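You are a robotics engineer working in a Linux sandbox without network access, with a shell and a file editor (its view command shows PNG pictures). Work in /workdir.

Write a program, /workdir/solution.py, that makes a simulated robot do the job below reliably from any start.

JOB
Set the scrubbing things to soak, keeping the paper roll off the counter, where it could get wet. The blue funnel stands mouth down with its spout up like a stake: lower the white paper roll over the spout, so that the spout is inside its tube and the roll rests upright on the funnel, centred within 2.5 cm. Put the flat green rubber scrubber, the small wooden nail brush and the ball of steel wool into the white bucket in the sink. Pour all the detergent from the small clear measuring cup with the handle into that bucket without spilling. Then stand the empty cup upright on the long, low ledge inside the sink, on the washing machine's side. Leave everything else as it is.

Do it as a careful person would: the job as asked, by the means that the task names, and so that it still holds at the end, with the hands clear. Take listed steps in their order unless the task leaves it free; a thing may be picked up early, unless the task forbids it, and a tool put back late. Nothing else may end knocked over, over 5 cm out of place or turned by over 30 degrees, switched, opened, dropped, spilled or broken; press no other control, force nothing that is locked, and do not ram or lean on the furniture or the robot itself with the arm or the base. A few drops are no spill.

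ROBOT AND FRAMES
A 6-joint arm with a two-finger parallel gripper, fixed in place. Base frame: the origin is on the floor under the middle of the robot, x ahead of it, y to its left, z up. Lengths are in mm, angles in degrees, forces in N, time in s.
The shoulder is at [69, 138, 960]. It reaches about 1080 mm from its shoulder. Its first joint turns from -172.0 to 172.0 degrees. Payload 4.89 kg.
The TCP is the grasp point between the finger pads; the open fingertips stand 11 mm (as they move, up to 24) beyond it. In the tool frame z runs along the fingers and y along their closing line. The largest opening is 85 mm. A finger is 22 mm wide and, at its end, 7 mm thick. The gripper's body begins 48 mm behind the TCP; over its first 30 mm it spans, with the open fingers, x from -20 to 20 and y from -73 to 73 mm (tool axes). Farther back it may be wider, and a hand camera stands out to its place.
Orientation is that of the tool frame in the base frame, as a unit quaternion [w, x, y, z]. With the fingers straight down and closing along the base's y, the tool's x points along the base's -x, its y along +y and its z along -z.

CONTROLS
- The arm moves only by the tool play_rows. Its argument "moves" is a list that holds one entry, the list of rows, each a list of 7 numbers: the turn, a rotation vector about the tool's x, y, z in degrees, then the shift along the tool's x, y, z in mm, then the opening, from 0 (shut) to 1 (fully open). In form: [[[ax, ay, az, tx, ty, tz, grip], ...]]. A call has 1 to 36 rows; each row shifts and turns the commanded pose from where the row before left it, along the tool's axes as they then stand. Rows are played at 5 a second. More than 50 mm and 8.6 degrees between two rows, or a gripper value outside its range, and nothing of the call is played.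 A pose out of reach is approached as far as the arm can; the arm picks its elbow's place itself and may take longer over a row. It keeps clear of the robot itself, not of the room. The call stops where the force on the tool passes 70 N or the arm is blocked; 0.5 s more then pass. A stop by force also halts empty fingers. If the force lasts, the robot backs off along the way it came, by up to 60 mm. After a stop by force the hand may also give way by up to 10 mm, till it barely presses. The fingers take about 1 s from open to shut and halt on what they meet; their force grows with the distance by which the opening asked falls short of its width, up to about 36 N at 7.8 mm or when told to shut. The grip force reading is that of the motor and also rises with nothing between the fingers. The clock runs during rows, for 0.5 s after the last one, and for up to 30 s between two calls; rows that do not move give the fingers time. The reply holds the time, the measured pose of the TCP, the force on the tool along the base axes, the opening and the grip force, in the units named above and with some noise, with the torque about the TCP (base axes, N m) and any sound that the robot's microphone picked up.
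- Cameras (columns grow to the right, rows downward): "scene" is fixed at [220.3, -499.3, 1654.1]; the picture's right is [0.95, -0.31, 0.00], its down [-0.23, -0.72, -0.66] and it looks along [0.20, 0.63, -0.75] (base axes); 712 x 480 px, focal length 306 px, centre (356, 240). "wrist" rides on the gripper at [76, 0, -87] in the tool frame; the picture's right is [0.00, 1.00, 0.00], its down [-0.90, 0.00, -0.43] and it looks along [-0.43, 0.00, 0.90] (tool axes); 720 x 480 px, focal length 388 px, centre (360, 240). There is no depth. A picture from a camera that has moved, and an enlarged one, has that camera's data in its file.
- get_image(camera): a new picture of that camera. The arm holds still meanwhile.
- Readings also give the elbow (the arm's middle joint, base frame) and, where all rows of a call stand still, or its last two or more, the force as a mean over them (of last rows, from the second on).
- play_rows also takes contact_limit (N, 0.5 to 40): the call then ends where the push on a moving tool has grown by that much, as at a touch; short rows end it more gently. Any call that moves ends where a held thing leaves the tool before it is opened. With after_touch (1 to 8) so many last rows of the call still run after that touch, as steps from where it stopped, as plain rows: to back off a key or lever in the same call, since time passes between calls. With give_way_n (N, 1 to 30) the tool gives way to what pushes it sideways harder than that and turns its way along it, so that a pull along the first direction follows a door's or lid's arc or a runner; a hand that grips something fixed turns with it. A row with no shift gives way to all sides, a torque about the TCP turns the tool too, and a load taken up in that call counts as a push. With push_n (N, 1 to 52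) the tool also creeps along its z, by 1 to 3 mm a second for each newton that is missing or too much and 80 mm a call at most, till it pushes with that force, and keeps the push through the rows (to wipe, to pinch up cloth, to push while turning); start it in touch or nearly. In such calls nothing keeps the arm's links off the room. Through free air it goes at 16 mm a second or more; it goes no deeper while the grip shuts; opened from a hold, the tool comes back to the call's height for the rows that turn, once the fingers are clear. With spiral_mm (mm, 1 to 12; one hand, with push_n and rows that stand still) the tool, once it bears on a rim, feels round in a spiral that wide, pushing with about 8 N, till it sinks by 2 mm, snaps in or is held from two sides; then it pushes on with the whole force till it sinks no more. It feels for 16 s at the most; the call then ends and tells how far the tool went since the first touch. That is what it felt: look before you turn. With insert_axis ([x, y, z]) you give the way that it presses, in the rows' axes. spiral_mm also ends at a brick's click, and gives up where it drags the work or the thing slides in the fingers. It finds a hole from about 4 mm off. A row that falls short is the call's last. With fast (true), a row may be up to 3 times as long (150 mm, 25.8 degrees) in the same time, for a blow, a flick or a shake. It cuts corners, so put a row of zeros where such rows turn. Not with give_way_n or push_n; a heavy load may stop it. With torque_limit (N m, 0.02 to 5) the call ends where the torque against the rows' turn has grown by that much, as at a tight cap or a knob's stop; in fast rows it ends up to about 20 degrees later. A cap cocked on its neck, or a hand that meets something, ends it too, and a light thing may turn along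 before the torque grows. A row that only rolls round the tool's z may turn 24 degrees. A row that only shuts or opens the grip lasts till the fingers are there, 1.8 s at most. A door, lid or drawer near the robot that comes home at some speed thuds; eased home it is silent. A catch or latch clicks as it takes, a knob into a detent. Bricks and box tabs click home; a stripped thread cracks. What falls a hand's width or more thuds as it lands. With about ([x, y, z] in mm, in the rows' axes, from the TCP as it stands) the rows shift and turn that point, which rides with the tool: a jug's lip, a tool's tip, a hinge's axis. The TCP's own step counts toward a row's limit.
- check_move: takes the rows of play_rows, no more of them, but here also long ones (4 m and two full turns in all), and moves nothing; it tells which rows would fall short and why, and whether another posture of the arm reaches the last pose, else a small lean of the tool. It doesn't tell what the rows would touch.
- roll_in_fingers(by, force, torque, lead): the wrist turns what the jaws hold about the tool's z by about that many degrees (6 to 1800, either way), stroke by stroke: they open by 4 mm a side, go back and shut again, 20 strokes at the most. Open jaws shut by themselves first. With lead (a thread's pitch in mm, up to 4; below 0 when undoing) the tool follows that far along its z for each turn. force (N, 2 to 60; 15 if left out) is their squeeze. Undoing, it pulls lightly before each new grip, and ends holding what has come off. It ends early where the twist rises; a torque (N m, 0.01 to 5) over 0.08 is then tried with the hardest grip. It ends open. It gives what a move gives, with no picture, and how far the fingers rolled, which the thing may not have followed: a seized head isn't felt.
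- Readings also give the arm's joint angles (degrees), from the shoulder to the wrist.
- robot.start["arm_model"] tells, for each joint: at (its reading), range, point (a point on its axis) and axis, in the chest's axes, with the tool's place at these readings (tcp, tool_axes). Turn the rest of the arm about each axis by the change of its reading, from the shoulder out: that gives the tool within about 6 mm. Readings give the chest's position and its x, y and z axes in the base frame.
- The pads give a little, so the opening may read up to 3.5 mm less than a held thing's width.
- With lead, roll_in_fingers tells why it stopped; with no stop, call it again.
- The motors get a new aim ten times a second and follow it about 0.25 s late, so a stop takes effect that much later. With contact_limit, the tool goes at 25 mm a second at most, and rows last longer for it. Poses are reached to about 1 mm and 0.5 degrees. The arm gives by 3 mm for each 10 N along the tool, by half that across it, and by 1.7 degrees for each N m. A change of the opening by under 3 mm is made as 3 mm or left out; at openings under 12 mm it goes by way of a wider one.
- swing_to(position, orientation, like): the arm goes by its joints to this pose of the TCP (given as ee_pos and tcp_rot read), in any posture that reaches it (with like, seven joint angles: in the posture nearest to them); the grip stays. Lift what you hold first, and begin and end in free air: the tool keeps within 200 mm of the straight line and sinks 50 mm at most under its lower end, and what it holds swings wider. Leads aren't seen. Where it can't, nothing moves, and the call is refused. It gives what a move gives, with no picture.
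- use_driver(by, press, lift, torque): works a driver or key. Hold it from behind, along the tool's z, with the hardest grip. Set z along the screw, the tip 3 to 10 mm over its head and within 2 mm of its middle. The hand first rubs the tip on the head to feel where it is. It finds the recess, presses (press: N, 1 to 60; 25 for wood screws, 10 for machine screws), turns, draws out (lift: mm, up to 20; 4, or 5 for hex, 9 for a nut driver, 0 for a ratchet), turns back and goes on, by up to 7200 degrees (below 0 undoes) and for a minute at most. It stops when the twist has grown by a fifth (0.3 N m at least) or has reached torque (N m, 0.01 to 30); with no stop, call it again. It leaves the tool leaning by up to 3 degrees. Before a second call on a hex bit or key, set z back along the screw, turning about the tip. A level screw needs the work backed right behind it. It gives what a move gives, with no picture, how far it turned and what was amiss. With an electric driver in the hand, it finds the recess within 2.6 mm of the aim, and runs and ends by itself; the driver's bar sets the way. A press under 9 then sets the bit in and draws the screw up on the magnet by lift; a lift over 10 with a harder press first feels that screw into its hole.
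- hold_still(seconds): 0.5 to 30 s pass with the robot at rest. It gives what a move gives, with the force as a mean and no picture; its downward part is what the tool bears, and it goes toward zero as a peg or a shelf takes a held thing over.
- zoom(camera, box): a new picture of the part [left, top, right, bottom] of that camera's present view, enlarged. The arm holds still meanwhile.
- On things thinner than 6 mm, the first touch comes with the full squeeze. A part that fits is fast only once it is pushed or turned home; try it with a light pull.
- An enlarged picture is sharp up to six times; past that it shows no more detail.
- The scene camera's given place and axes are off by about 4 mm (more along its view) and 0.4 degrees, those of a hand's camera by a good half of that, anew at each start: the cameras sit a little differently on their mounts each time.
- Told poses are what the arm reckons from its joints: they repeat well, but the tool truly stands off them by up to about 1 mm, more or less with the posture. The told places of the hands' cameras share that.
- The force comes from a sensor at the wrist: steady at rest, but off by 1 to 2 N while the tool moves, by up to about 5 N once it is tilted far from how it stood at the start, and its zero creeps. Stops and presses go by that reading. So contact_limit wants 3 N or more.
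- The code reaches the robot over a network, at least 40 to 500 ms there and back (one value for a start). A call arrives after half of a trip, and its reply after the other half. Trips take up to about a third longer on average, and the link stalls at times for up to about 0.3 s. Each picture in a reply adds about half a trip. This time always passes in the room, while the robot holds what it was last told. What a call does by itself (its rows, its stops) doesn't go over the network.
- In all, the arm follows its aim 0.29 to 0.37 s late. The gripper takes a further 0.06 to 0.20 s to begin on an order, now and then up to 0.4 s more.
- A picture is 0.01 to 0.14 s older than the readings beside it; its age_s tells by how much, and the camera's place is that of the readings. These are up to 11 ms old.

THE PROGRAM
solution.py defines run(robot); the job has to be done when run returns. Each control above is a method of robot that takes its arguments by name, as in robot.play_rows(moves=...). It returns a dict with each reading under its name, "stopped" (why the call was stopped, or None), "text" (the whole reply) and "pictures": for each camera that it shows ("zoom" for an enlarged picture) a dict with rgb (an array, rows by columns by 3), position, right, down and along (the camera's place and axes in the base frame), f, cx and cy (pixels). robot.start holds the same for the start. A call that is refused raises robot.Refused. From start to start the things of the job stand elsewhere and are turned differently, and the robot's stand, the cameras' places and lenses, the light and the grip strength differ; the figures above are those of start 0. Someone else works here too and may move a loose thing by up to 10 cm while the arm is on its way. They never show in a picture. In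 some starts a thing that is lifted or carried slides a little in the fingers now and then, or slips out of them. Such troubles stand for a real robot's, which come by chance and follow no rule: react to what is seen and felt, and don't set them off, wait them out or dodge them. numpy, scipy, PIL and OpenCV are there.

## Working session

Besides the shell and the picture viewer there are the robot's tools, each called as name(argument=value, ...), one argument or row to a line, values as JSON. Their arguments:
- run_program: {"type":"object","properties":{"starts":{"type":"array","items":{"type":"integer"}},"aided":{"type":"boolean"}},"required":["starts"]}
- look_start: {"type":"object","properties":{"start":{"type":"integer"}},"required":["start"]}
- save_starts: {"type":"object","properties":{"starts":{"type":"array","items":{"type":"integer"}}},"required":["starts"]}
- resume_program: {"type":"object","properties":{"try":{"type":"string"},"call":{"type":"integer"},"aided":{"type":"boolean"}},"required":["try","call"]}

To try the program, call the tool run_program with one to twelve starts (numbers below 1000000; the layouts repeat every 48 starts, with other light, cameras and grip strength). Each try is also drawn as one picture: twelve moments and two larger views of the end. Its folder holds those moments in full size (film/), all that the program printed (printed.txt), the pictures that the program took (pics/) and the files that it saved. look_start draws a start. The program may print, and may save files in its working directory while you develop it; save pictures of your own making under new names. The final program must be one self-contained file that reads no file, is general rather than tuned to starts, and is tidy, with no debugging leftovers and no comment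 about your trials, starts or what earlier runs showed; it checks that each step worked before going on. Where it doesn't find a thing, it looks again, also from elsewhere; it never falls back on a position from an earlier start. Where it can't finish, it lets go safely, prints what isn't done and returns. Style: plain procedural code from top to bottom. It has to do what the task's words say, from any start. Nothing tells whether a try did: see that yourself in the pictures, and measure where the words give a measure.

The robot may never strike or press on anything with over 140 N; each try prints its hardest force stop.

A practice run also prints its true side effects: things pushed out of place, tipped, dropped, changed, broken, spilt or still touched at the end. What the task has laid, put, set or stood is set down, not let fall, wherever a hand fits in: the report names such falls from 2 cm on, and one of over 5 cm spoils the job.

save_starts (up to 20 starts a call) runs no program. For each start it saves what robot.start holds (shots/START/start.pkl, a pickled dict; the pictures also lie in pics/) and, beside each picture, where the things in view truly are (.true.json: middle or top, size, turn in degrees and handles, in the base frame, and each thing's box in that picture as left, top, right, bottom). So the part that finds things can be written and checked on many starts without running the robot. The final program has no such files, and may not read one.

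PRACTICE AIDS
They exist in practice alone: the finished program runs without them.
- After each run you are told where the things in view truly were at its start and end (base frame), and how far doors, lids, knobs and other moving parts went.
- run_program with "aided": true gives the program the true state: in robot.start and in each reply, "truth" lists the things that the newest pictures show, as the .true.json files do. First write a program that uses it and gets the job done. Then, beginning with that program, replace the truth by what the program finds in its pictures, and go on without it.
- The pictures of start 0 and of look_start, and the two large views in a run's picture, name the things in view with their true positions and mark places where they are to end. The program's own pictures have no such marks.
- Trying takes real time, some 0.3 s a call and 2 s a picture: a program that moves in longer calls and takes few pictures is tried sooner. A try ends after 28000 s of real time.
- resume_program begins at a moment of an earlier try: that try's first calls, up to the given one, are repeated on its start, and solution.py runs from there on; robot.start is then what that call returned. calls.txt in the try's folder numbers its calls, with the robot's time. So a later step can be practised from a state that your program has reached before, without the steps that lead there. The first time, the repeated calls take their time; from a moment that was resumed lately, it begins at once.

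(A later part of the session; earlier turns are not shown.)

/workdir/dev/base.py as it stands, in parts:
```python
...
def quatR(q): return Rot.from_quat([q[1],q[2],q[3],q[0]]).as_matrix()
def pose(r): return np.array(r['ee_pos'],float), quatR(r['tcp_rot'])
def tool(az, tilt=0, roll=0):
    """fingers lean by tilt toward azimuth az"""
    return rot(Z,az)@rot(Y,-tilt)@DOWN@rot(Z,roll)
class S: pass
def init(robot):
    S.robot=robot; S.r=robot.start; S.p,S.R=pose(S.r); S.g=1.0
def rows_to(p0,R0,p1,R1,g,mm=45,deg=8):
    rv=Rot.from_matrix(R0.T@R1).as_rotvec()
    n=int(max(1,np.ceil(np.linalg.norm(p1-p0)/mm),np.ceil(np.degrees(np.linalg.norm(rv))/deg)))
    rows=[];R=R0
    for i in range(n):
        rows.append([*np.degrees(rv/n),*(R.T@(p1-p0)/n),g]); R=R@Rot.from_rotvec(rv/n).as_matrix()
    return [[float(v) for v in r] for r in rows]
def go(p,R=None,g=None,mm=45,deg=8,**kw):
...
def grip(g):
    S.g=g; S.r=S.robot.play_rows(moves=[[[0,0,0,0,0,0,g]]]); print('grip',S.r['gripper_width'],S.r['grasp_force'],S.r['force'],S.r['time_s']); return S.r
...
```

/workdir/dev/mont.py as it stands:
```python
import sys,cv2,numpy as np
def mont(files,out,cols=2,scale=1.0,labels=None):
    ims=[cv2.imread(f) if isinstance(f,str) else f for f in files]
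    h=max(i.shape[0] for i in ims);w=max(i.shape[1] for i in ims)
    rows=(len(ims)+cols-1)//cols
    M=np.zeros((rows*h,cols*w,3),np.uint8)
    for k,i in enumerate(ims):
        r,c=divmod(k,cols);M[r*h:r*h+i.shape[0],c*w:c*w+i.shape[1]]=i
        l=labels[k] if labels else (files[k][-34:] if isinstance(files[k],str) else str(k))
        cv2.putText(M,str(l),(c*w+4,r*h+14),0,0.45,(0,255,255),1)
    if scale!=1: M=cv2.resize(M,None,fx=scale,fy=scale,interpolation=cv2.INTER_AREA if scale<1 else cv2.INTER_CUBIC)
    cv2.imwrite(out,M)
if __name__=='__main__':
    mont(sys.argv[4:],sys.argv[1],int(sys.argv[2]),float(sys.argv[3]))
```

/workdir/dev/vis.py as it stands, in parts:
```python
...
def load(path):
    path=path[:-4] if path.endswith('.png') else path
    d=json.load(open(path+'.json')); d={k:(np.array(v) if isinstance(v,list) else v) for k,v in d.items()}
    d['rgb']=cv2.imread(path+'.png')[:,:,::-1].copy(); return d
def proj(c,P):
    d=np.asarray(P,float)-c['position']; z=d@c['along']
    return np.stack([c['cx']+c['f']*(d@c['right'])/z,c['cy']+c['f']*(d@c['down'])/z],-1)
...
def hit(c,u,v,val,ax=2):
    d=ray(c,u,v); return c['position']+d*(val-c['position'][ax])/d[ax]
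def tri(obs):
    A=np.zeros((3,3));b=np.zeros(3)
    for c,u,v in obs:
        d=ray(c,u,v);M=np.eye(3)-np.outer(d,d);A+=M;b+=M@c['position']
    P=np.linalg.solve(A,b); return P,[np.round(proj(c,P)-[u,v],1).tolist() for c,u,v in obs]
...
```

run_program(
  starts=[0],
)

```text
start 0: the program crashed; ended at 4 s after 3 calls; force stops 0; side effects: none; picture: runs/006_start0/film.png
truly, at the start (base frame, mm): kitchen roll middle [451.0, -331.0, 1029.0], turned 13.0 degrees; funnel middle [608.0, -354.0, 976.0], turned -3.0 degrees; silicone scrubber middle [885.0, 294.0, 935.0], turned -90.0 degrees; bucket middle [653.0, 108.0, 751.0], turned -84.0 degrees; nail brush middle [430.0, 361.0, 931.0], turned -171.0 degrees; steel scourer middle [572.0, 378.0, 931.0], turned 60.0 degrees; measuring cup middle [707.0, 420.0, 957.0], turned -13.0 degrees; sink ledge top [600.0, -208.0, 828.0], turned -90.0 degrees
truly, at the end (base frame, mm): kitchen roll middle [451.0, -331.0, 1029.0], turned 13.0 degrees; funnel middle [608.0, -354.0, 976.0], turned -3.0 degrees; silicone scrubber middle [885.0, 294.0, 935.0], turned -90.0 degrees; bucket middle [653.0, 108.0, 751.0], turned -84.0 degrees; nail brush middle [430.0, 361.0, 931.0], turned -171.0 degrees; steel scourer middle [572.0, 378.0, 931.0], turned 60.0 degrees; measuring cup middle [707.0, 420.0, 957.0], turned -13.0 degrees; sink ledge top [600.0, -208.0, 828.0], turned -90.0 degrees; hand soap pump middle [775.0, -186.0, 976.0], slid to -0.0 (shut 0.0, open 9.0); bucket handle middle [667.0, -27.0, 886.0], turned to -0.0 degrees (shut 0.0, open 164.0); castile soap pump middle [846.0, -154.0, 980.0], slid to -0.0 (shut 0.0, open 9.0); swivel spout middle [814.0, 87.0, 1019.0],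 turned to 35.5 degrees (shut -35.0, open 60.0); hand soap bottle middle [776.0, -189.0, 894.0], turned -86.0 degrees; cold tap handle middle [877.0, 75.0, 969.0], turned to 0.0 degrees (shut 0.0, open 80.0); castile soap bottle middle [851.0, -155.0, 897.0], turned -90.0 degrees
truly, parts that move: hand soap pump slides from 0 (shut) to 9 (open) mm: -0 at the start, -0 to -0 on the way, -0 at the end; swivel spout turns from -35 (shut) to 60 (open) degrees: 35.5 at the start, 35.5 to 35.5 on the way, 35.5 at the end; castile soap pump slides from 0 (shut) to 9 (open) mm: -0 at the start, -0 to -0 on the way, -0 at the end; bucket handle turns from 0 (shut) to 164 (open) degrees: -0 at the start, -0 to -0 on the way, -0 at the end; cold tap handle turns from 0 (shut) to 80 (open) degrees: 0 at the start, 0 to 0 on the way, 0 at the end
go [ 600. -100. 1300.] err 0.8 0.3 t 2.1 stop None F [-0.1, 1.4, 2.8] w 85.1 [-12.8, 24.4, 0.0, 36.9, 43.2, 117.6, 35.1] []
go [ 600. -100. 1200.] err 0.5 0.2 t 3.5 stop None F [0.4, 0.8, 2.8] w 85.1 [-12.7, 18.6, 0.0, 60.8, 61.1, 117.8, 35.5] []
Traceback (most recent call last):
  File "solution.py", line 57, in run
    go(p+[0,0,100],R); go(p,R); shot()
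                                ~~~~^^
  File "solution.py", line 51, in shot
    out.append((pose(r),r['pictures']['zoom'],r['joint angles']))
                ~~~~^^^
  File "solution.py", line 9, in pose
    def pose(r): return np.array(r['ee_pos'],float), quatR(r['tcp_rot'])
                                 ~^^^^^^^^^^
KeyError: 'ee_pos'
```

```bash
cd /workdir; sed -i "s/out.append((pose(r),r\['pictures'\]\['zoom'\],r\['joint angles'\]))/out.append((pose(S.r),r['pictures']['zoom'],S.r['joint angles'])); print(r.keys(), r['text'])/" solution.py; sed -i "s/^    print('go'.*/    if e>4 or S.r['stopped']: print('go',np.round(p),'err %.1f %.1f'%(e,ea),'stop',S.r['stopped'],'F',S.r['force'],S.r['joint angles'])/" solution.py dev/base.py
```

```text
(no output)
```

run_program(
  starts=[0],
)

```text
start 0: the program ran to its end; ended at 46 s after 31 calls; force stops 0; side effects: none; picture: runs/007_start0/film.png
truly, at the start (base frame, mm): kitchen roll middle [451.0, -331.0, 1029.0], turned 13.0 degrees; funnel middle [608.0, -354.0, 976.0], turned -3.0 degrees; silicone scrubber middle [885.0, 294.0, 935.0], turned -90.0 degrees; bucket middle [653.0, 108.0, 751.0], turned -84.0 degrees; nail brush middle [430.0, 361.0, 931.0], turned -171.0 degrees; steel scourer middle [572.0, 378.0, 931.0], turned 60.0 degrees; measuring cup middle [707.0, 420.0, 957.0], turned -13.0 degrees; sink ledge top [600.0, -208.0, 828.0], turned -90.0 degrees
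truly, at the end (base frame, mm): kitchen roll middle [451.0, -331.0, 1029.0], turned 13.0 degrees; funnel middle [608.0, -354.0, 976.0], turned -3.0 degrees; silicone scrubber middle [885.0, 294.0, 935.0], turned -90.0 degrees; bucket middle [653.0, 108.0, 751.0], turned -84.0 degrees; nail brush middle [430.0, 361.0, 931.0], turned -171.0 degrees; steel scourer middle [572.0, 378.0, 931.0], turned 60.0 degrees; measuring cup middle [707.0, 420.0, 957.0], turned -13.0 degrees; night light middle [664.0, 480.0, 1216.0], turned 0.0 degrees; outlet reset button middle [663.0, 493.0, 1177.0], slid to -0.0 (shut 0.0, open 2.0); outlet test button middle [663.0, 493.0, 1168.0], slid to -0.0 (shut 0.0, open 2.0); swivel spout middle [814.0, 87.0, 1019.0], turned to 35.5 degrees (shut -35.0, open 60.0)
truly, parts that move: hand soap pump slides from 0 (shut) to 9 (open) mm: -0 at the start, -0 to -0 on the way, -0 at the end; swivel spout turns from -35 (shut) to 60 (open) degrees: 35.5 at the start, 35.5 to 35.5 on the way, 35.5 at the end; castile soap pump slides from 0 (shut) to 9 (open) mm: -0 at the start, -0 to -0 on the way, -0 at the end; bucket handle turns from 0 (shut) to 164 (open) degrees: -0 at the start, -0 to -0 on the way, -0 at the end; cold tap handle turns from 0 (shut) to 80 (open) degrees: 0 at the start, 0 to 0 on the way, 0 at the end; outlet reset button slides from 0 (shut) to 2 (open) mm: -0 at the start, -0 to -0 on the way, -0 at the end; outlet test button slides from 0 (shut) to 2 (open) mm: -0 at the start, -0 to -0 on the way, -0 at the end; hot tap handle turns from 0 (shut) to 80 (open) degrees: 0 at the start, 0 to 0 on the way, 0 at the end
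dict_keys(['stopped', 'text', '2.58 times; it has an f, cx and cy of its own', 'pictures']) 2.58 times; it has an f, cx and cy of its own
dict_keys(['stopped', 'text', '2.58 times; it has an f, cx and cy of its own', 'pictures']) 2.58 times; it has an f, cx and cy of its own
grip 42.3 0.0 [1.3, 1.1, 3.2] 8.4
dict_keys(['stopped', 'text', '2.58 times; it has an f, cx and cy of its own', 'pictures']) 2.58 times; it has an f, cx and cy of its own
grip 0.0 25.9 [1.2, 1.2, 3.3] 10.3
dict_keys(['stopped', 'text', '2.58 times; it has an f, cx and cy of its own', 'pictures']) 2.58 times; it has an f, cx and cy of its own
dict_keys(['stopped', 'text', '2.58 times; it has an f, cx and cy of its own', 'pictures']) 2.58 times; it has an f, cx and cy of its own
grip 85.1 0.2 [0.7, 1.0, 3.0] 18.0
go [ 350.  200. 1300.] err 141.9 66.8 stop None F [2.9, 0.4, 1.2] [-4.9, 11.3, 0.0, 51.0, 32.2, 84.9, 175.3]
```

```bash
cd /workdir; ls . runs/007_start0; python3 - <<'E'
import sys,pickle,glob; sys.path.insert(0,'dev')
from vis import *
out=pickle.load(open(glob.glob('runs/007_start0/**/hand.pkl',recursive=True)[0],'rb'))
ims=[]
for k,((p,R),c,q) in enumerate(out[:4]):
    s=1.8; a=np.arange(-130,130,1/s); z=np.arange(-300,40,1/s)
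    ax=R[:,0] if k==0 else R[:,1]
    P=p+a[None,:,None]*ax+z[:,None,None]*R[:,2]
    uv=(proj(c,P)-.5).astype(np.float32)
    im=cv2.remap(c['rgb'][:,:,::-1].copy(),uv[...,0],uv[...,1],cv2.INTER_CUBIC)
    im=(255*(im/255.)**0.6).astype(np.uint8)
    for zz in range(-300,40,20):
        cv2.putText(im,str(zz),(0,int((zz+300)*s)+4),0,0.35,(0,255,255),1)
        for aa in range(-120,130,20): cv2.drawMarker(im,(int((aa+130)*s),int((zz+300)*s)),(0,0,255) if aa and zz else (0,255,0),cv2.MARKER_CROSS,3,1)
    ims.append(im)
mont(ims,'tmp/m.png',4)
E
```

```text
.:
dev
pics
runs
shots
solution.py
start0
tmp

runs/007_start0:
calls.txt
film
film.png
hand.pkl
pics
printed.txt
solution.py
```

View /workdir/tmp/m.png

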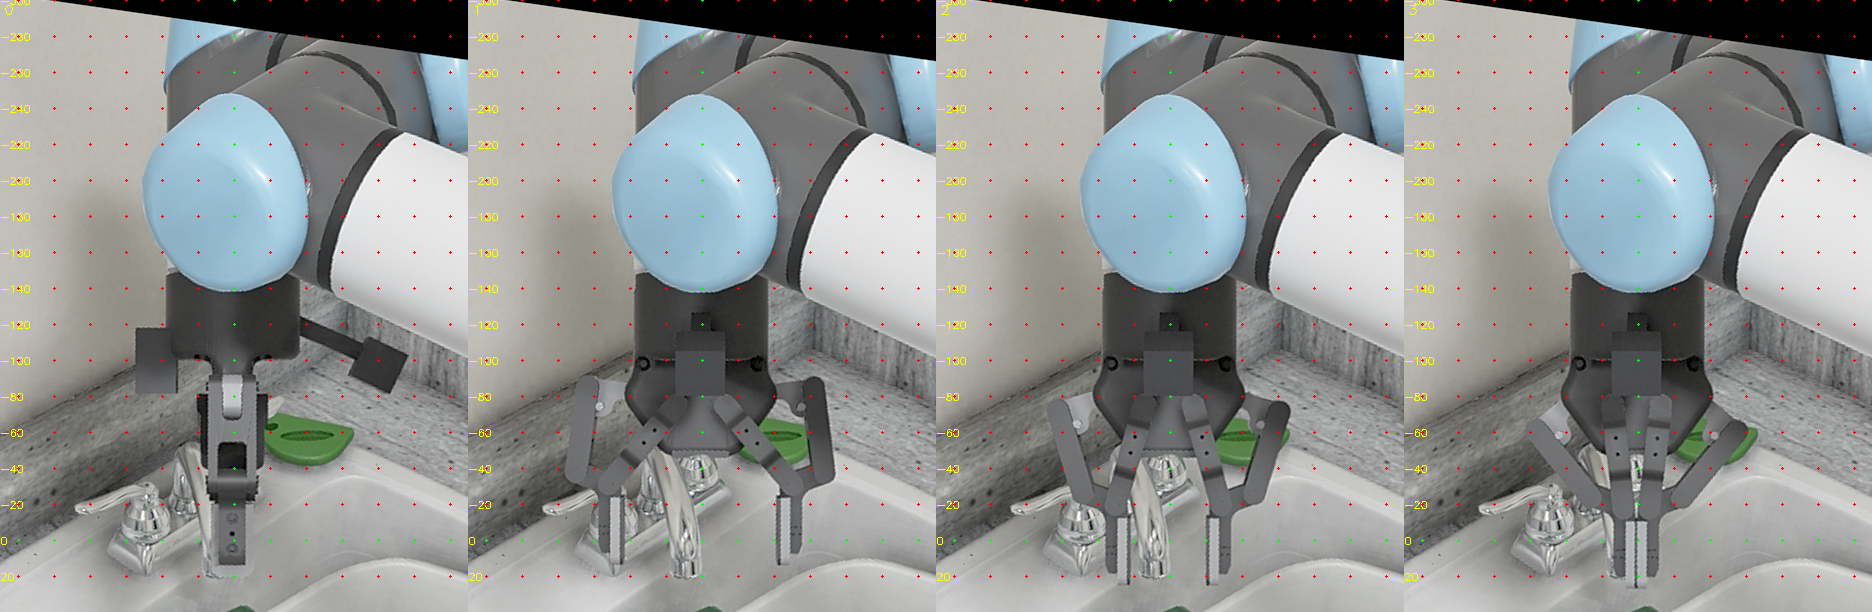

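```bash
cd /workdir; P=runs/007_start0/pics; python3 dev/mont.py tmp/m.png 2 1 $(ls $P/*wrist.png | sed -n '2p;3p;5p;6p;7p;8p;10p') $(ls $P/*zoom.png | tail -1)
```

```text
(no output)
```

View /workdir/tmp/m.png

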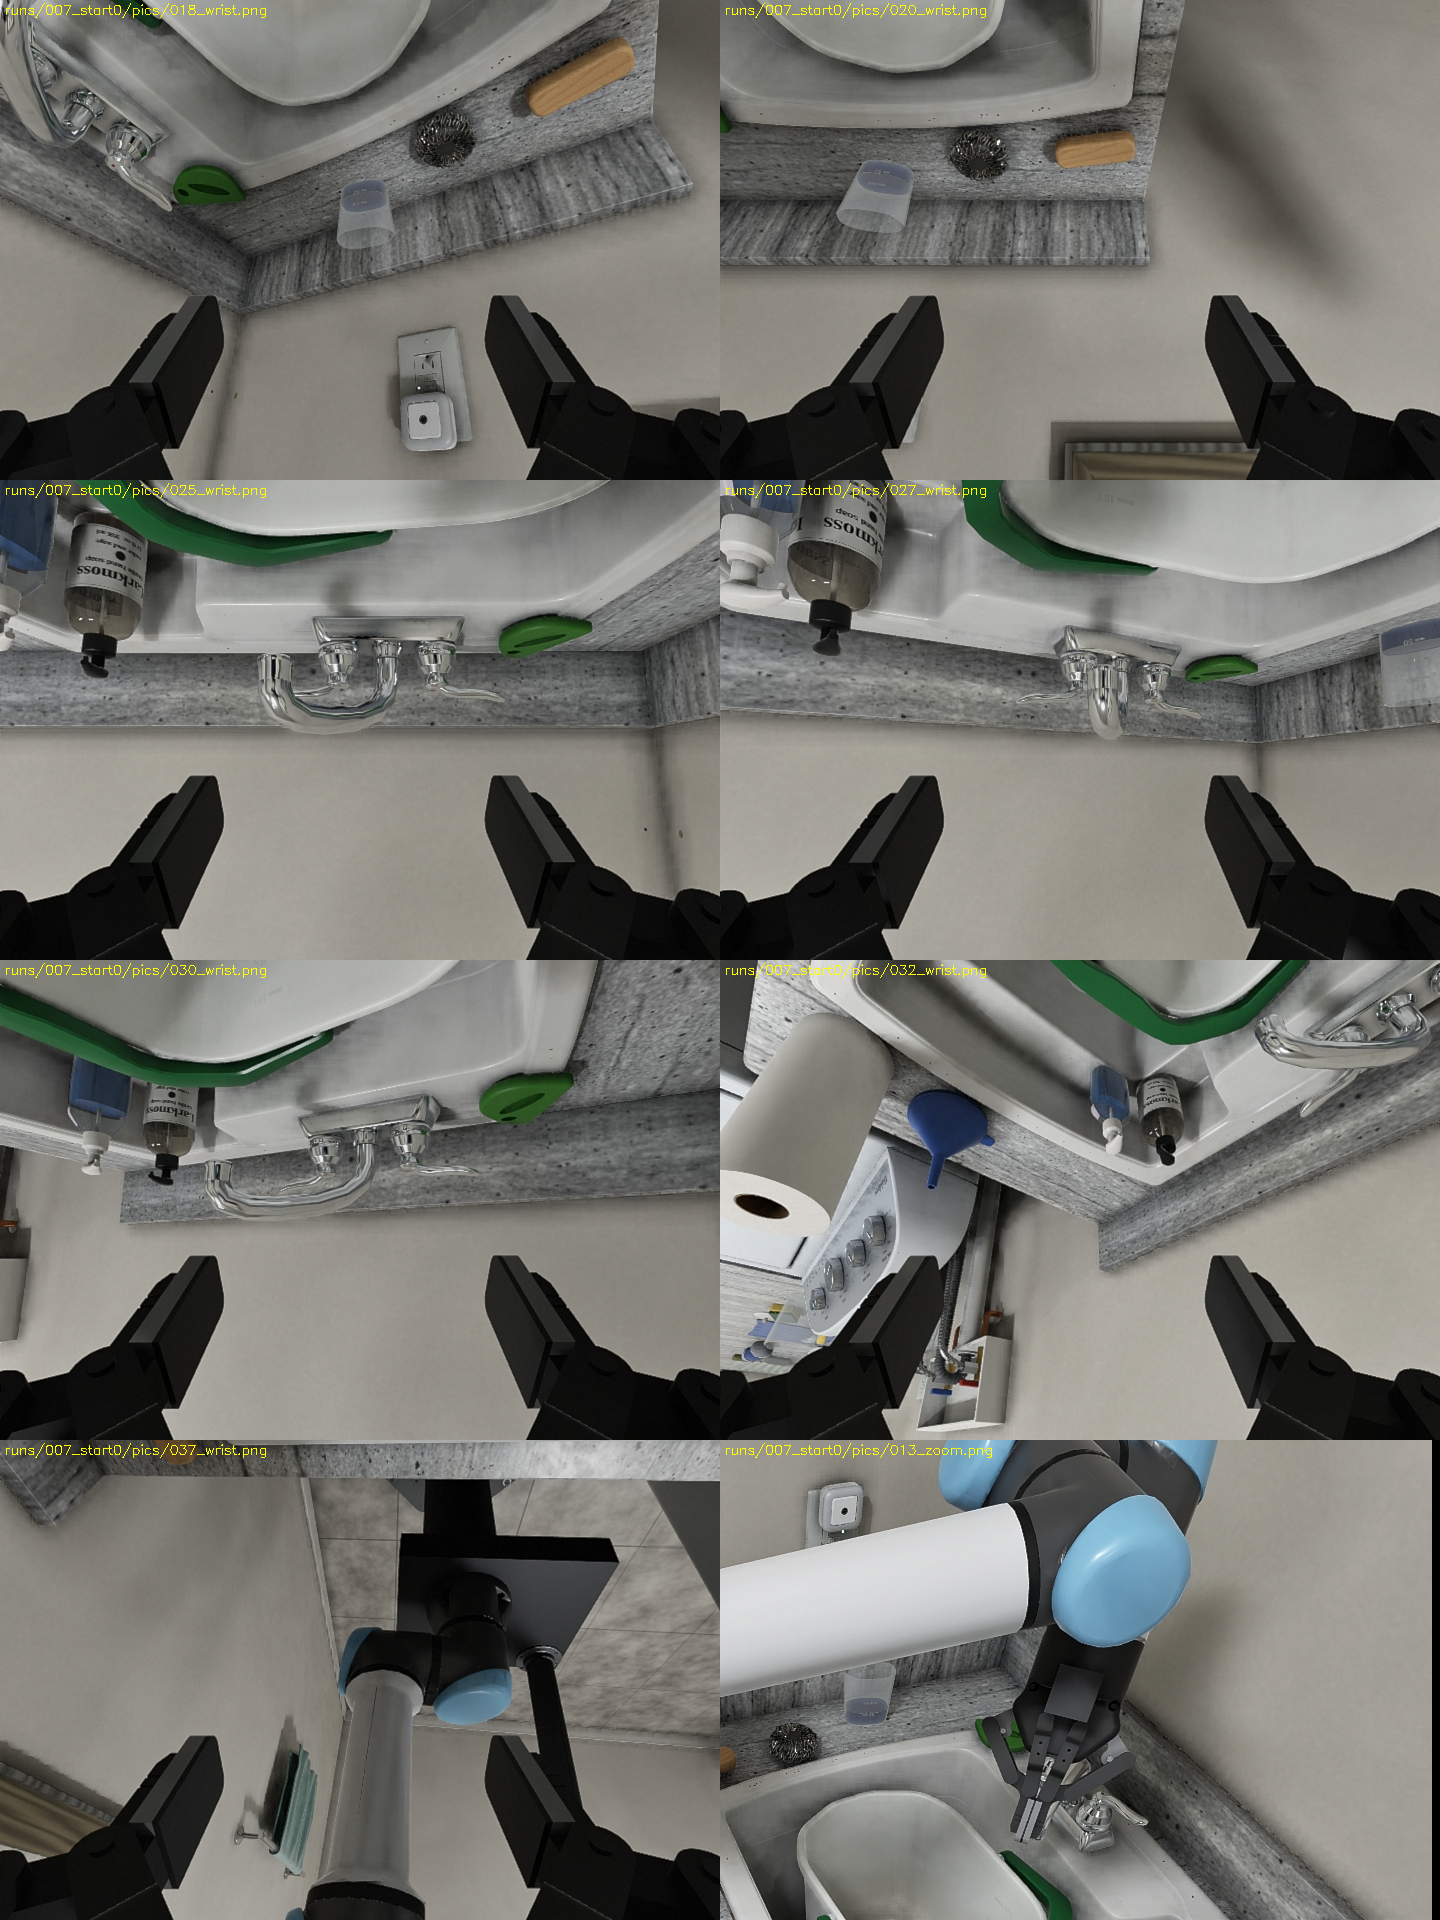

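```bash
cd /workdir; python3 - <<'E'
import sys; sys.path.insert(0,'dev')
from vis import *
np.set_printoptions(suppress=True,precision=0)
L=lambda n:load(f'runs/007_start0/pics/{n:03d}_wrist')
C={n:L(n) for n in (18,20,25,27,30,32)}
C[47]=load('runs/005_start0/pics/047_wrist');C[48]=load('runs/005_start0/pics/048_scene');C[0]=load('shots/0/pics/000_scene');C[21]=load('runs/004_start0/pics/021_wrist');C[132]=load('runs/005_start0/pics/032_wrist')
O=np.array([600,-208,0])
def T(n,*o):
    P,e=tri([(C[k],u,v) for k,u,v in o]); print(n,P-O,e)
T('corner low',(18,250,256),(25,646,171),(27,536,205))
T('corner top',(18,246,308),(25,656,243),(27,538,258))
T('left end low',(18,652,119),(20,424,199))
T('left end top',(18,688,184),(20,429,257))
T('left end wall',(18,693,191),(20,429,265))
T('back end low',(30,124,213),(32,379,263),(132,357,385))
T('back end top',(30,121,257),(32,379,310),(47,332,110),(132,357,450))
T('spout tip',(25,275,177),(30,218,205),(32,547,62))
T('hot tip',(25,504,220),(27,480,236),(30,480,211),(18,170,209))
T('hot hub',(25,437,198),(30,410,203),(18,116,163),(27,437,213))
T('cold tip',(27,297,221),(30,280,229))
T('spout base',(25,388,165),(30,365,172),(18,88,100))
T('plate hot front',(25,463,138),(30,437,135),(18,172,132))
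T('plate cold front',(25,312,138),(30,300,156))
T('frame',(20,345,442),(48,333,128))
T('box corner',(47,134,195),(32,292,378))
T('box corner2',(47,92,176),(32,270,375))
T('box corner3',(47,112,307),(32,283,463))
print('frame on wall',hit(C[20],345,442,-208+690,1)-O, hit(C[48],157,116,-208+690,1)-O)
print('counter corner',hit(C[32],26,103,914)-O, hit(C[48],410,463,914)-O)
print('spout top',hit(C[25],320,254,100-0,1)-O)
T('washer panel',(21,108,170),(132,112,282))
T('washer panel b',(21,110,297),(32,255,235))
E
```

```text
corner low [377. 681. 914.] [[2.1, 0.8], [-3.4, -1.3], [-0.2, 1.0]]
corner top [ 390.  696. 1007.] [[-2.0, 0.6], [-0.2, -2.2], [1.9, 0.8]]
left end low [-244.  698.  903.] [[-0.1, -0.4], [0.0, 0.3]]
left end top [-245.  713.  996.] [[0.1, 0.0], [-0.0, -0.1]]
left end wall [-241.  701. 1016.] [[0.6, 0.9], [-0.2, -0.8]]
back end low [ 365. -221.  915.] [[-1.0, -1.2], [-0.3, 0.2], [1.3, 1.3]]
back end top [ 389. -244. 1007.] [[1.8, 3.7], [2.2, -0.2], [-5.3, -4.8], [0.2, -1.3]]
spout tip [ 144.  250. 1001.] [[1.0, 0.7], [-2.0, -1.6], [1.4, 1.0]]
hot tip [ 276.  457. 1001.] [[0.3, -1.5], [0.1, 0.1], [0.1, 1.6], [-0.3, -0.2]]
hot hub [278. 388. 982.] [[-0.5, 2.4], [1.6, -2.2], [3.5, -3.3], [-2.4, 3.2]]
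cold tip [ 282.  217. 1000.] [[0.3, -2.3], [0.1, 2.0]]
spout base [272. 336. 945.] [[-0.7, -0.3], [0.1, 0.2], [0.7, 0.5]]
plate hot front [262. 417. 919.] [[3.5, -1.0], [-3.1, -1.6], [-2.3, 1.8]]
plate cold front [259. 259. 919.] [[-0.0, -1.4], [0.2, 1.2]]
frame [-173.  452. 1249.] [[63.2, -31.5], [10.7, -6.7]]
box corner [ 411. -608. 1068.] [[-1.4, -1.6], [1.0, 1.0]]
box corner2 [ 349. -620. 1066.] [[0.7, 0.5], [-0.4, -0.2]]
box corner3 [ 377. -558. 1264.] [[-0.6, -1.6], [0.4, 1.2]]
frame on wall [-133.  690. 1232.] [-662.  690. 1225.]
counter corner [-246. -217.  914.] [-259. -262.  914.]
spout top [-106.  308. 1087.]
washer panel [ -55. -256.  920.] [[-1.0, -1.9], [2.4, 0.4]]
washer panel b [ 103. -258.  941.] [[-0.7, -2.0], [1.5, 0.5]]
```

```bash
cd /workdir; cat dev/base.py > solution.py; cat >> solution.py <<'E'
def run(robot):
    init(robot)
    O=np.array([600,-208,0.])
    def probe(p,d,R,L):
        p=np.array(p,float)+O; go(p,R)
        rows=rows_to(S.p,S.R,p+np.array(d)*L,R,S.g,mm=2)
        r=robot.play_rows(moves=[rows[:36]],contact_limit=3.5)
        q,Rq=pose(r); S.p,S.R=q,Rq
        out=(q-O, r['stopped'], r['force'], r['text']); go(p,R); return out
    grip(0)
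    R=tool(0,0,90)
    go([600,-190,1100],R)
    for x in (-80,0,60):
        res=[]
        for y in (-15,-10,-5,0,10,25,35,40,44,48):
            q,st,F,t=probe([x,y,880],-Z,R,50)
            res.append((y,round(float(q[1]),1),round(float(q[2]-24),1) if st else None,F))
        print(x,res)
    print(t)
    go(O+[0,10,880],R)
    for x in (-80,0,60):
        for z in (880,905,935):
            q,st,F,t=probe([x,10,z],-Y,R,50); print('wall',x,z,q,F)
    go([600,-190,1100],R); go([600,300,1100],tool(90,50))
    R=tool(90,80)
    for p in ([-100,640,990],[-100,640,1060]):
        go(O+[-100,560,1060],R); q,st,F,t=probe(p,Y,R,70); print('left',q,F, 'tip y',q[1]+24*np.sin(np.radians(80))+11*np.cos(np.radians(80)))
    go([600,200,1100],tool(0,30)); R=tool(0,70); go(O+[200,580,1100],R)
    for p in ([300,580,1000],[310,580,1070]):
        q,st,F,t=probe(p,X,R,70); print('back',q,F, 'tip x',q[0]+24*np.sin(np.radians(70))+11*np.cos(np.radians(70)))
    go(O+[200,580,1100],R); go([600,200,1100],tool(0,0))
    R=tool(0,-10); go(O+[70,370,1000],R); go(O+[70,370,750],R)
    q,st,F,t=probe([70,370,700],-Z,R,70); print('floor',q,F,S.r['joint angles'])
    robot.get_image(camera='scene')
    go(O+[70,370,1000],R)
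E

```

```text
(no output)
```

run_program(
  starts=[0],
)

```text
start 0: the program ran to its end; ended at 314 s after 147 calls; force stops 1, the hardest at 70 N; side effects: none; picture: runs/008_start0/film.png
truly, at the start (base frame, mm): kitchen roll middle [451.0, -331.0, 1029.0], turned 13.0 degrees; funnel middle [608.0, -354.0, 976.0], turned -3.0 degrees; silicone scrubber middle [885.0, 294.0, 935.0], turned -90.0 degrees; bucket middle [653.0, 108.0, 751.0], turned -84.0 degrees; nail brush middle [430.0, 361.0, 931.0], turned -171.0 degrees; steel scourer middle [572.0, 378.0, 931.0], turned 60.0 degrees; measuring cup middle [707.0, 420.0, 957.0], turned -13.0 degrees; sink ledge top [600.0, -208.0, 828.0], turned -90.0 degrees
truly, at the end (base frame, mm): kitchen roll middle [451.0, -347.0, 1029.0], turned 23.0 degrees; funnel middle [608.0, -354.0, 976.0], turned -3.0 degrees; silicone scrubber middle [885.0, 294.0, 935.0], turned -90.0 degrees; bucket middle [653.0, 108.0, 751.0], turned -84.0 degrees; nail brush middle [430.0, 361.0, 931.0], turned -171.0 degrees; steel scourer middle [560.0, 385.0, 931.0], turned 58.0 degrees; measuring cup middle [707.0, 420.0, 957.0], turned -12.0 degrees; swivel spout middle [814.0, 87.0, 1019.0], turned to 35.5 degrees (shut -35.0, open 60.0); hot tap handle middle [876.0, 188.0, 969.0], turned to 0.0 degrees (shut 0.0, open 80.0); bucket handle middle [667.0, -27.0, 886.0], turned to -0.0 degrees (shut 0.0, open 164.0); cold tap handle middle [877.0, 75.0, 969.0], turned to 0.0 degrees (shut 0.0, open 80.0); castile soap pump middle [846.0, -154.0, 980.0], slid to -0.0 (shut 0.0, open 9.0); hand soap pump middle [775.0, -186.0, 976.0], slid to -0.0 (shut 0.0, open 9.0); night light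 middle [664.0, 480.0, 1216.0], turned 0.0 degrees; castile soap bottle middle [851.0, -155.0, 897.0], turned -90.0 degrees; hand soap bottle middle [776.0, -189.0, 894.0], turned -86.0 degrees
truly, parts that move: hand soap pump slides from 0 (shut) to 9 (open) mm: -0 at the start, -0 to -0 on the way, -0 at the end; castile soap pump slides from 0 (shut) to 9 (open) mm: -0 at the start, -0 to -0 on the way, -0 at the end; bucket handle turns from 0 (shut) to 164 (open) degrees: -0 at the start, -0 to -0 on the way, -0 at the end; swivel spout turns from -35 (shut) to 60 (open) degrees: 35.5 at the start, 35.5 to 35.5 on the way, 35.5 at the end; soil level dial turns from 0 (shut) to 114 (open) degrees: 76 at the start, 76 to 76 on the way, 76 at the end; cold tap handle turns from 0 (shut) to 80 (open) degrees: 0 at the start, 0 to 0 on the way, 0 at the end; right sink cabinet door turns from 0 (shut) to 88 (open) degrees: 0 at the start, 0 to 0 on the way, 0 at the end; hot tap handle turns from 0 (shut) to 80 (open) degrees: 0 at the start, 0 to 0 on the way, 0 at the end
, [-0.5, 0.2, 1.1])]
0 [(-15, -14.4, 827.5, [-0.4, -0.3, 2.0]), (-10, -10.3, 827.6, [-0.1, 0.4, 1.6]), (-5, -4.8, 827.4, [-0.2, 0.0, 1.5]), (0, 0.2, 827.5, [-0.7, 0.3, 0.5]), (10, 9.6, 827.6, [0.1, 1.0, 1.6]), (25, 25.5, 827.6, [-0.2, -0.5, 1.7]), (35, 34.6, 827.5, [-0.8, 0.2, 1.1]), (40, 40.1, 827.3, [-0.4, 0.0, 1.1]), (44, 44.0, 827.4, [-0.2, 1.0, 1.1]), (48, 48.3, None, [-0.7, -0.3, 0.8])]
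60 [(-15, -15.4, 827.6, [-0.1, 0.2, 1.0]), (-10, -9.7, 827.4, [-0.4, 0.4, 1.9]), (-5, -5.4, 827.5, [-0.2, 0.0, 2.0]), (0, 0.3, 827.3, [0.0, 0.4, 1.9]), (10, 10.1, 827.6, [0.1, 0.8, 1.2]), (25, 24.7, 827.6, [-0.5, -0.2, 1.6]), (35, 35.6, 827.6, [-0.4, -0.2, 1.7]), (40, 39.7, 827.5, [0.5, 0.3, 1.4]), (44, 43.8, 827.5, [-0.5, 0.1, 0.9]), (48, 47.8, None, [-0.5, 0.1, 0.7])]
time_s: 190.2
ee_pos: [660.5, -160.2, 830.4]
tcp_rot: [0.0, 0.708, 0.706, 0.004]
force: [-0.5, 0.1, 0.7]
wrist_torque: [-0.03, -0.06, 0.03]
gripper_width: 0.0
grasp_force: 28.0
joint angles: [-27.5, 29.6, 0.0, 101.4, 131.1, 89.6, 62.7]
elbow: [250.0, -91.0, 1329.0]
joints allow a turn about the tool's z of: [110.0, -230.0]
chest position: [-0.2, -0.1, 959.9]
chest axes: [[1.0, 0.0, 0.0], [0.0, 1.0, 0.0], [0.0, 0.0, 1.0]]
stops so far: 1
wall -80 880 [-79.8 -13.2 879.8] [-0.6, 1.6, 0.5]
wall -80 905 [-80.2 -18.5 905.5] [0.2, 1.3, 0.8]
wall -80 935 [-80.1 -21.  934.9] [-0.3, 2.5, 1.2]
wall 0 880 [  0.  -22.9 879.8] [0.1, 1.4, 0.3]
wall 0 905 [ 1.000e-01 -2.640e+01  9.049e+02] [0.1, 1.2, 1.0]
wall 0 935 [-1.000e-01 -2.890e+01  9.348e+02] [-0.7, 1.6, 0.9]
wall 60 880 [ 59.9 -24.7 880.1] [0.0, 0.6, 0.9]
wall 60 905 [ 59.8 -27.7 904.8] [-0.4, 1.6, 1.2]
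wall 60 935 [ 60.5 -30.2 935.4] [-0.8, 2.4, 1.6]
go [500. 432. 990.] err 17.3 1.6 stop stopped in row 3: the force on the tool passed its limit at 70 N (the readings are from after the stop); the commanded pose is now the measured one F [3.0, 0.6, -1.7] [6.1, 24.8, 0.0, 126.2, 179.5, 13.1, -61.4]
go [500. 432. 990.] err 8.9 4.1 stop None F [-2.3, -6.4, 19.6] [8.3, 25.4, 0.0, 125.7, 183.5, 16.4, -58.3]
left [-100.4  632.5 1002.2] [2.5, 1.5, 0.0] tip y 658.0455160266292
go [ 500.  352. 1060.] err 16.6 4.7 stop None F [3.3, 1.8, -2.2] [-3.7, 8.0, 0.0, 122.2, 95.7, 7.0, -122.9]
left [-101.   682.2 1059. ] [3.3, 0.8, -2.3] tip y 707.7455160266293
back [354.1 579.6 999.6] [-2.4, 0.3, -0.6] tip x 380.41484447544417
back [ 374.   579.7 1069.9] [-2.3, -0.4, 0.1] tip x 400.31484447544415
floor [ 67.8 370.2 650.9] [0.9, 1.2, 1.2] [2.4, 46.1, 0.0, 93.5, 129.4, 89.6, 2.4]
```

View /workdir/runs/008_start0/film.png

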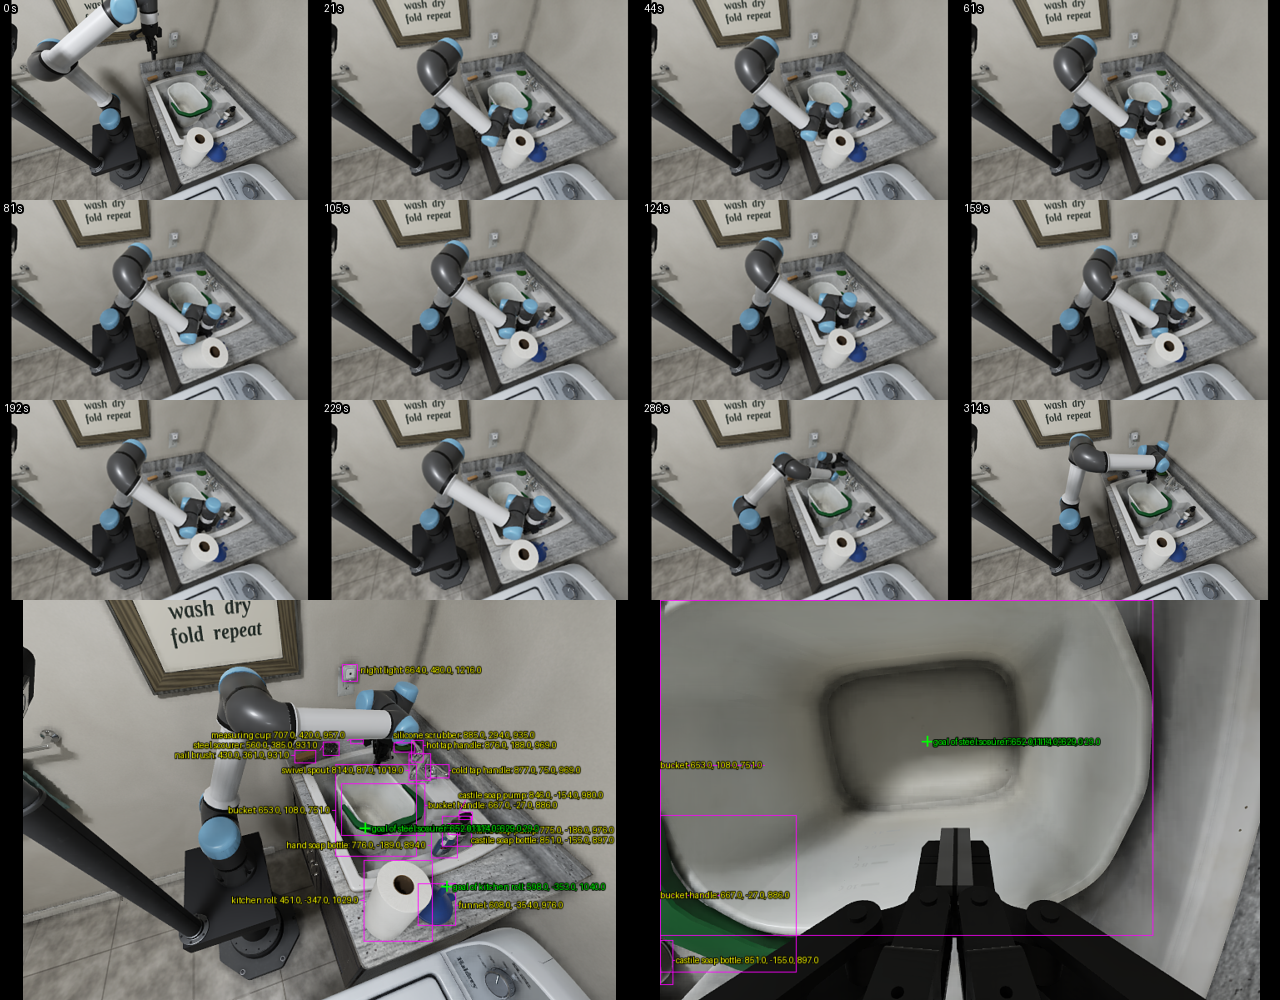

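```bash
cd /workdir; python3 - <<'E'
import sys; sys.path.insert(0,'dev')
from vis import *
def orthoB(c,z,cen,yaw,hx,hy,s,grid=20):
    a=np.radians(yaw); u=np.array([np.cos(a),np.sin(a),0]); v=np.array([-np.sin(a),np.cos(a),0])
    A=np.arange(-hx,hx,1/s);B=np.arange(hy,-hy,-1/s)
    P=np.array([*cen,z])+A[None,:,None]*u+B[:,None,None]*v
    uv=(proj(c,P)-.5).astype(np.float32)
    im=cv2.remap(c['rgb'][:,:,::-1].copy(),uv[...,0],uv[...,1],cv2.INTER_CUBIC)
    for x in range(-(hx//grid)*grid,hx,grid):
        for y in range(-(hy//grid)*grid,hy,grid):
            cv2.drawMarker(im,(int((x+hx)*s),int((hy-y)*s)),(0,0,255) if x%(5*grid) and y%(5*grid) else (0,255,255),cv2.MARKER_CROSS,3,1)
    return im
ims=[orthoB(load(p),z,(653,108),-84,220,160,1.8) for p,z in [('runs/004_start0/pics/002_wrist',875),('runs/004_start0/pics/021_wrist',875),('runs/005_start0/pics/039_wrist',875),('runs/005_start0/pics/039_wrist',630)]]
mont(ims,'tmp/m.png',2)
E
```

```text
(no output)
```

View /workdir/tmp/m.png

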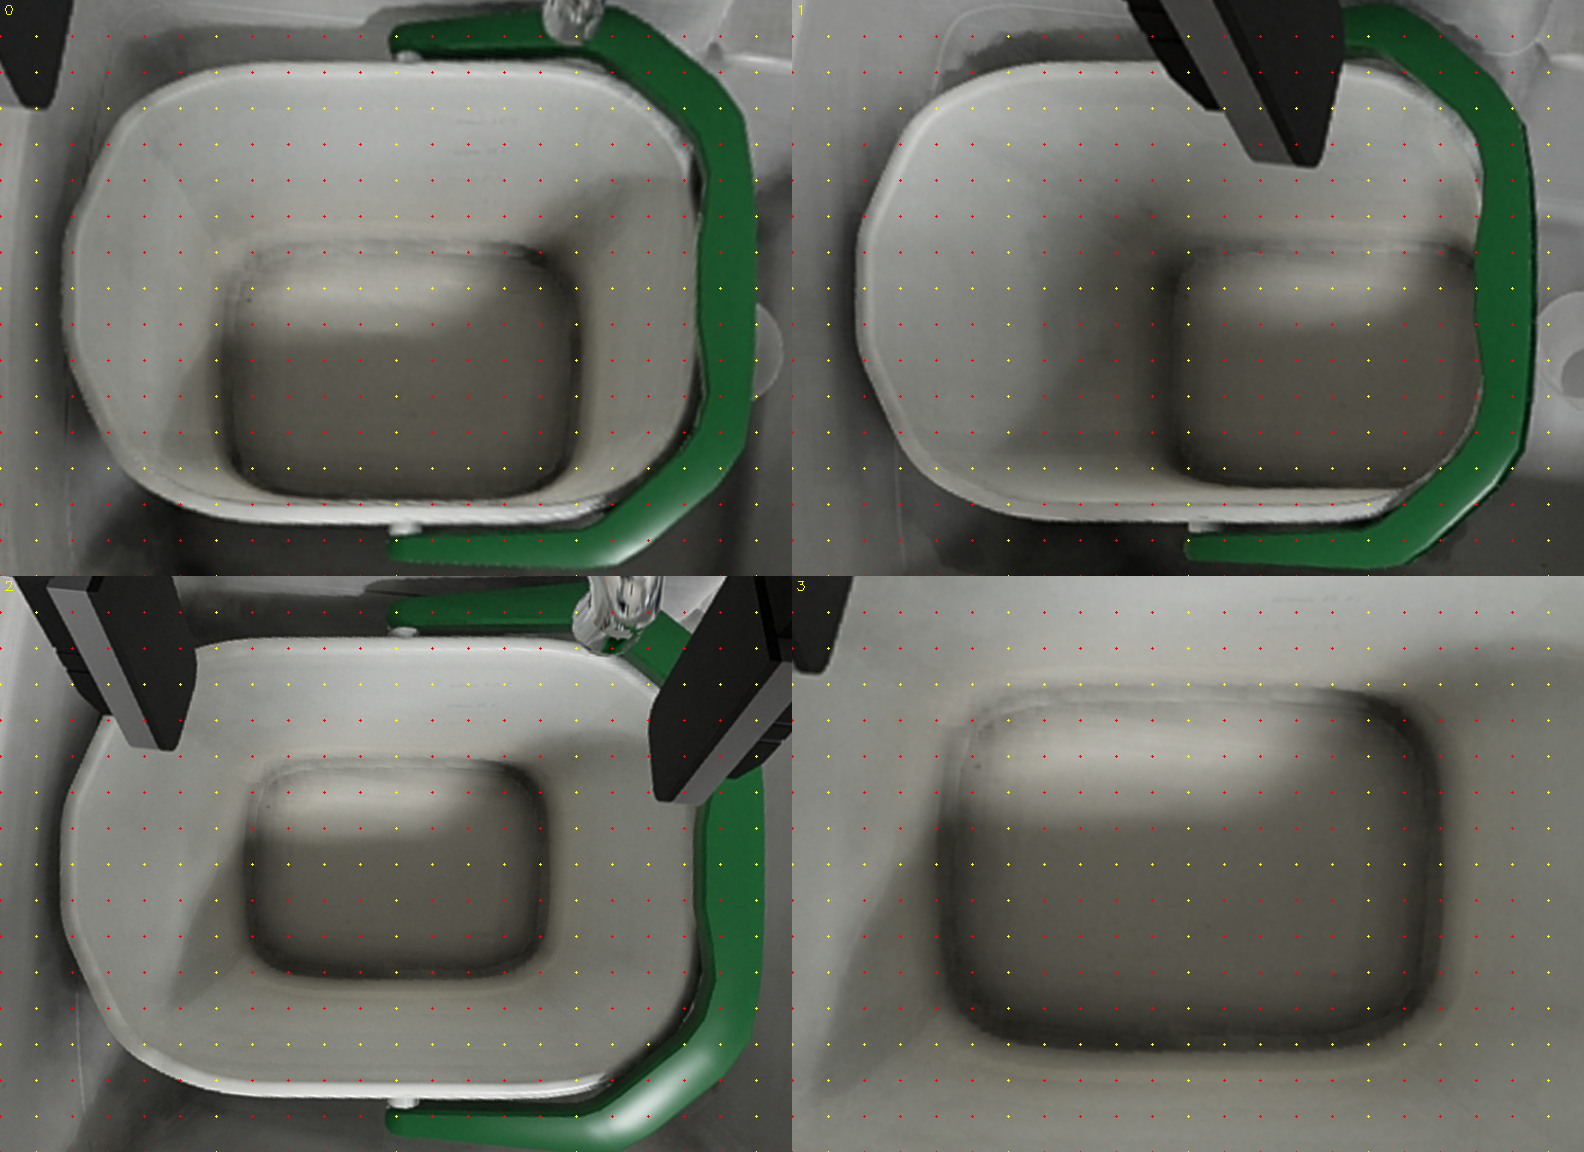

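```bash
cd /workdir; cat > dev/calib.py <<'E'
import sys,pickle,os,json; sys.path.insert(0,'/workdir/dev')
from vis import *
from base import quatR
from scipy.spatial.transform import Rotation as Rot
from scipy.optimize import least_squares
from scipy.ndimage import map_coordinates
def truth(s):
    d={}
    for c in ('scene','wrist'):
        for t in json.load(open(f'/workdir/shots/{s}/pics/000_{c}.true.json'))['things']: d[t['name']]=t
    return d
def start(s): return pickle.load(open(f'/workdir/shots/{s}/start.pkl','rb'))
if __name__=='__main__':
    ims=[]
    for s in (0,4,9,11,13,17):
        d=start(s); im=d['pictures']['wrist']['rgb'][270:470,100:260,::-1]
        im=(255*(im/255.)**0.6).astype(np.uint8)
        im=cv2.resize(im,None,fx=3,fy=3,interpolation=cv2.INTER_CUBIC)
        c=d['pictures']['wrist'];p=np.array(d['ee_pos']);R=quatR(d['tcp_rot'])
        print(R.T@(c['position']-p),R.T@c['along'],R.T@c['right'])
        for x in(11,-11):
            for y in (-42.5,-49.5):
                for z in (11,-26):
                    u,v=proj(c,p+R@[x,y,z]); cv2.circle(im,(int((u-100)*3),int((v-270)*3)),2,(0,0,255),-1)
        ims.append(im)
    mont(ims[:3],'tmp/m.png',3)
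E
python3 dev/calib.py
```

```text
[ 75.90199659   1.09659002 -87.09600682] [-0.43059935 -0.0010492   0.9026013 ] [-9.9994200e-05  1.0000058e+00  1.1000116e-03]
[ 76.1004478   -0.14779955 -87.        ] [-4.3010154e-01  3.3979846e-04  9.0280000e-01] [-0.0022     0.9999976 -0.0015   ]
[ 75.97384645   0.97384645 -86.84645231] [-4.30006542e-01 -6.06542387e-04  9.02842387e-01] [-2.99199402e-04  1.00000080e+00  5.99401601e-04]
[ 75.1986496   -0.75039865 -87.1       ] [-4.30600539e-01  1.61200539e-04  9.02600000e-01] [2.1999976e-03 9.9999760e-01 9.0000000e-04]
[ 75.67249766  -0.8511725  -86.9488275 ] [-4.32205475e-01 -1.37394525e-04  9.01737395e-01] [9.98800002e-04 1.00000000e+00 5.99998800e-04]
[ 76.3  -0.7 -86.9] [-0.4288  0.0011  0.9034] [ 1.0e-04  1.0e+00 -1.1e-03]
```

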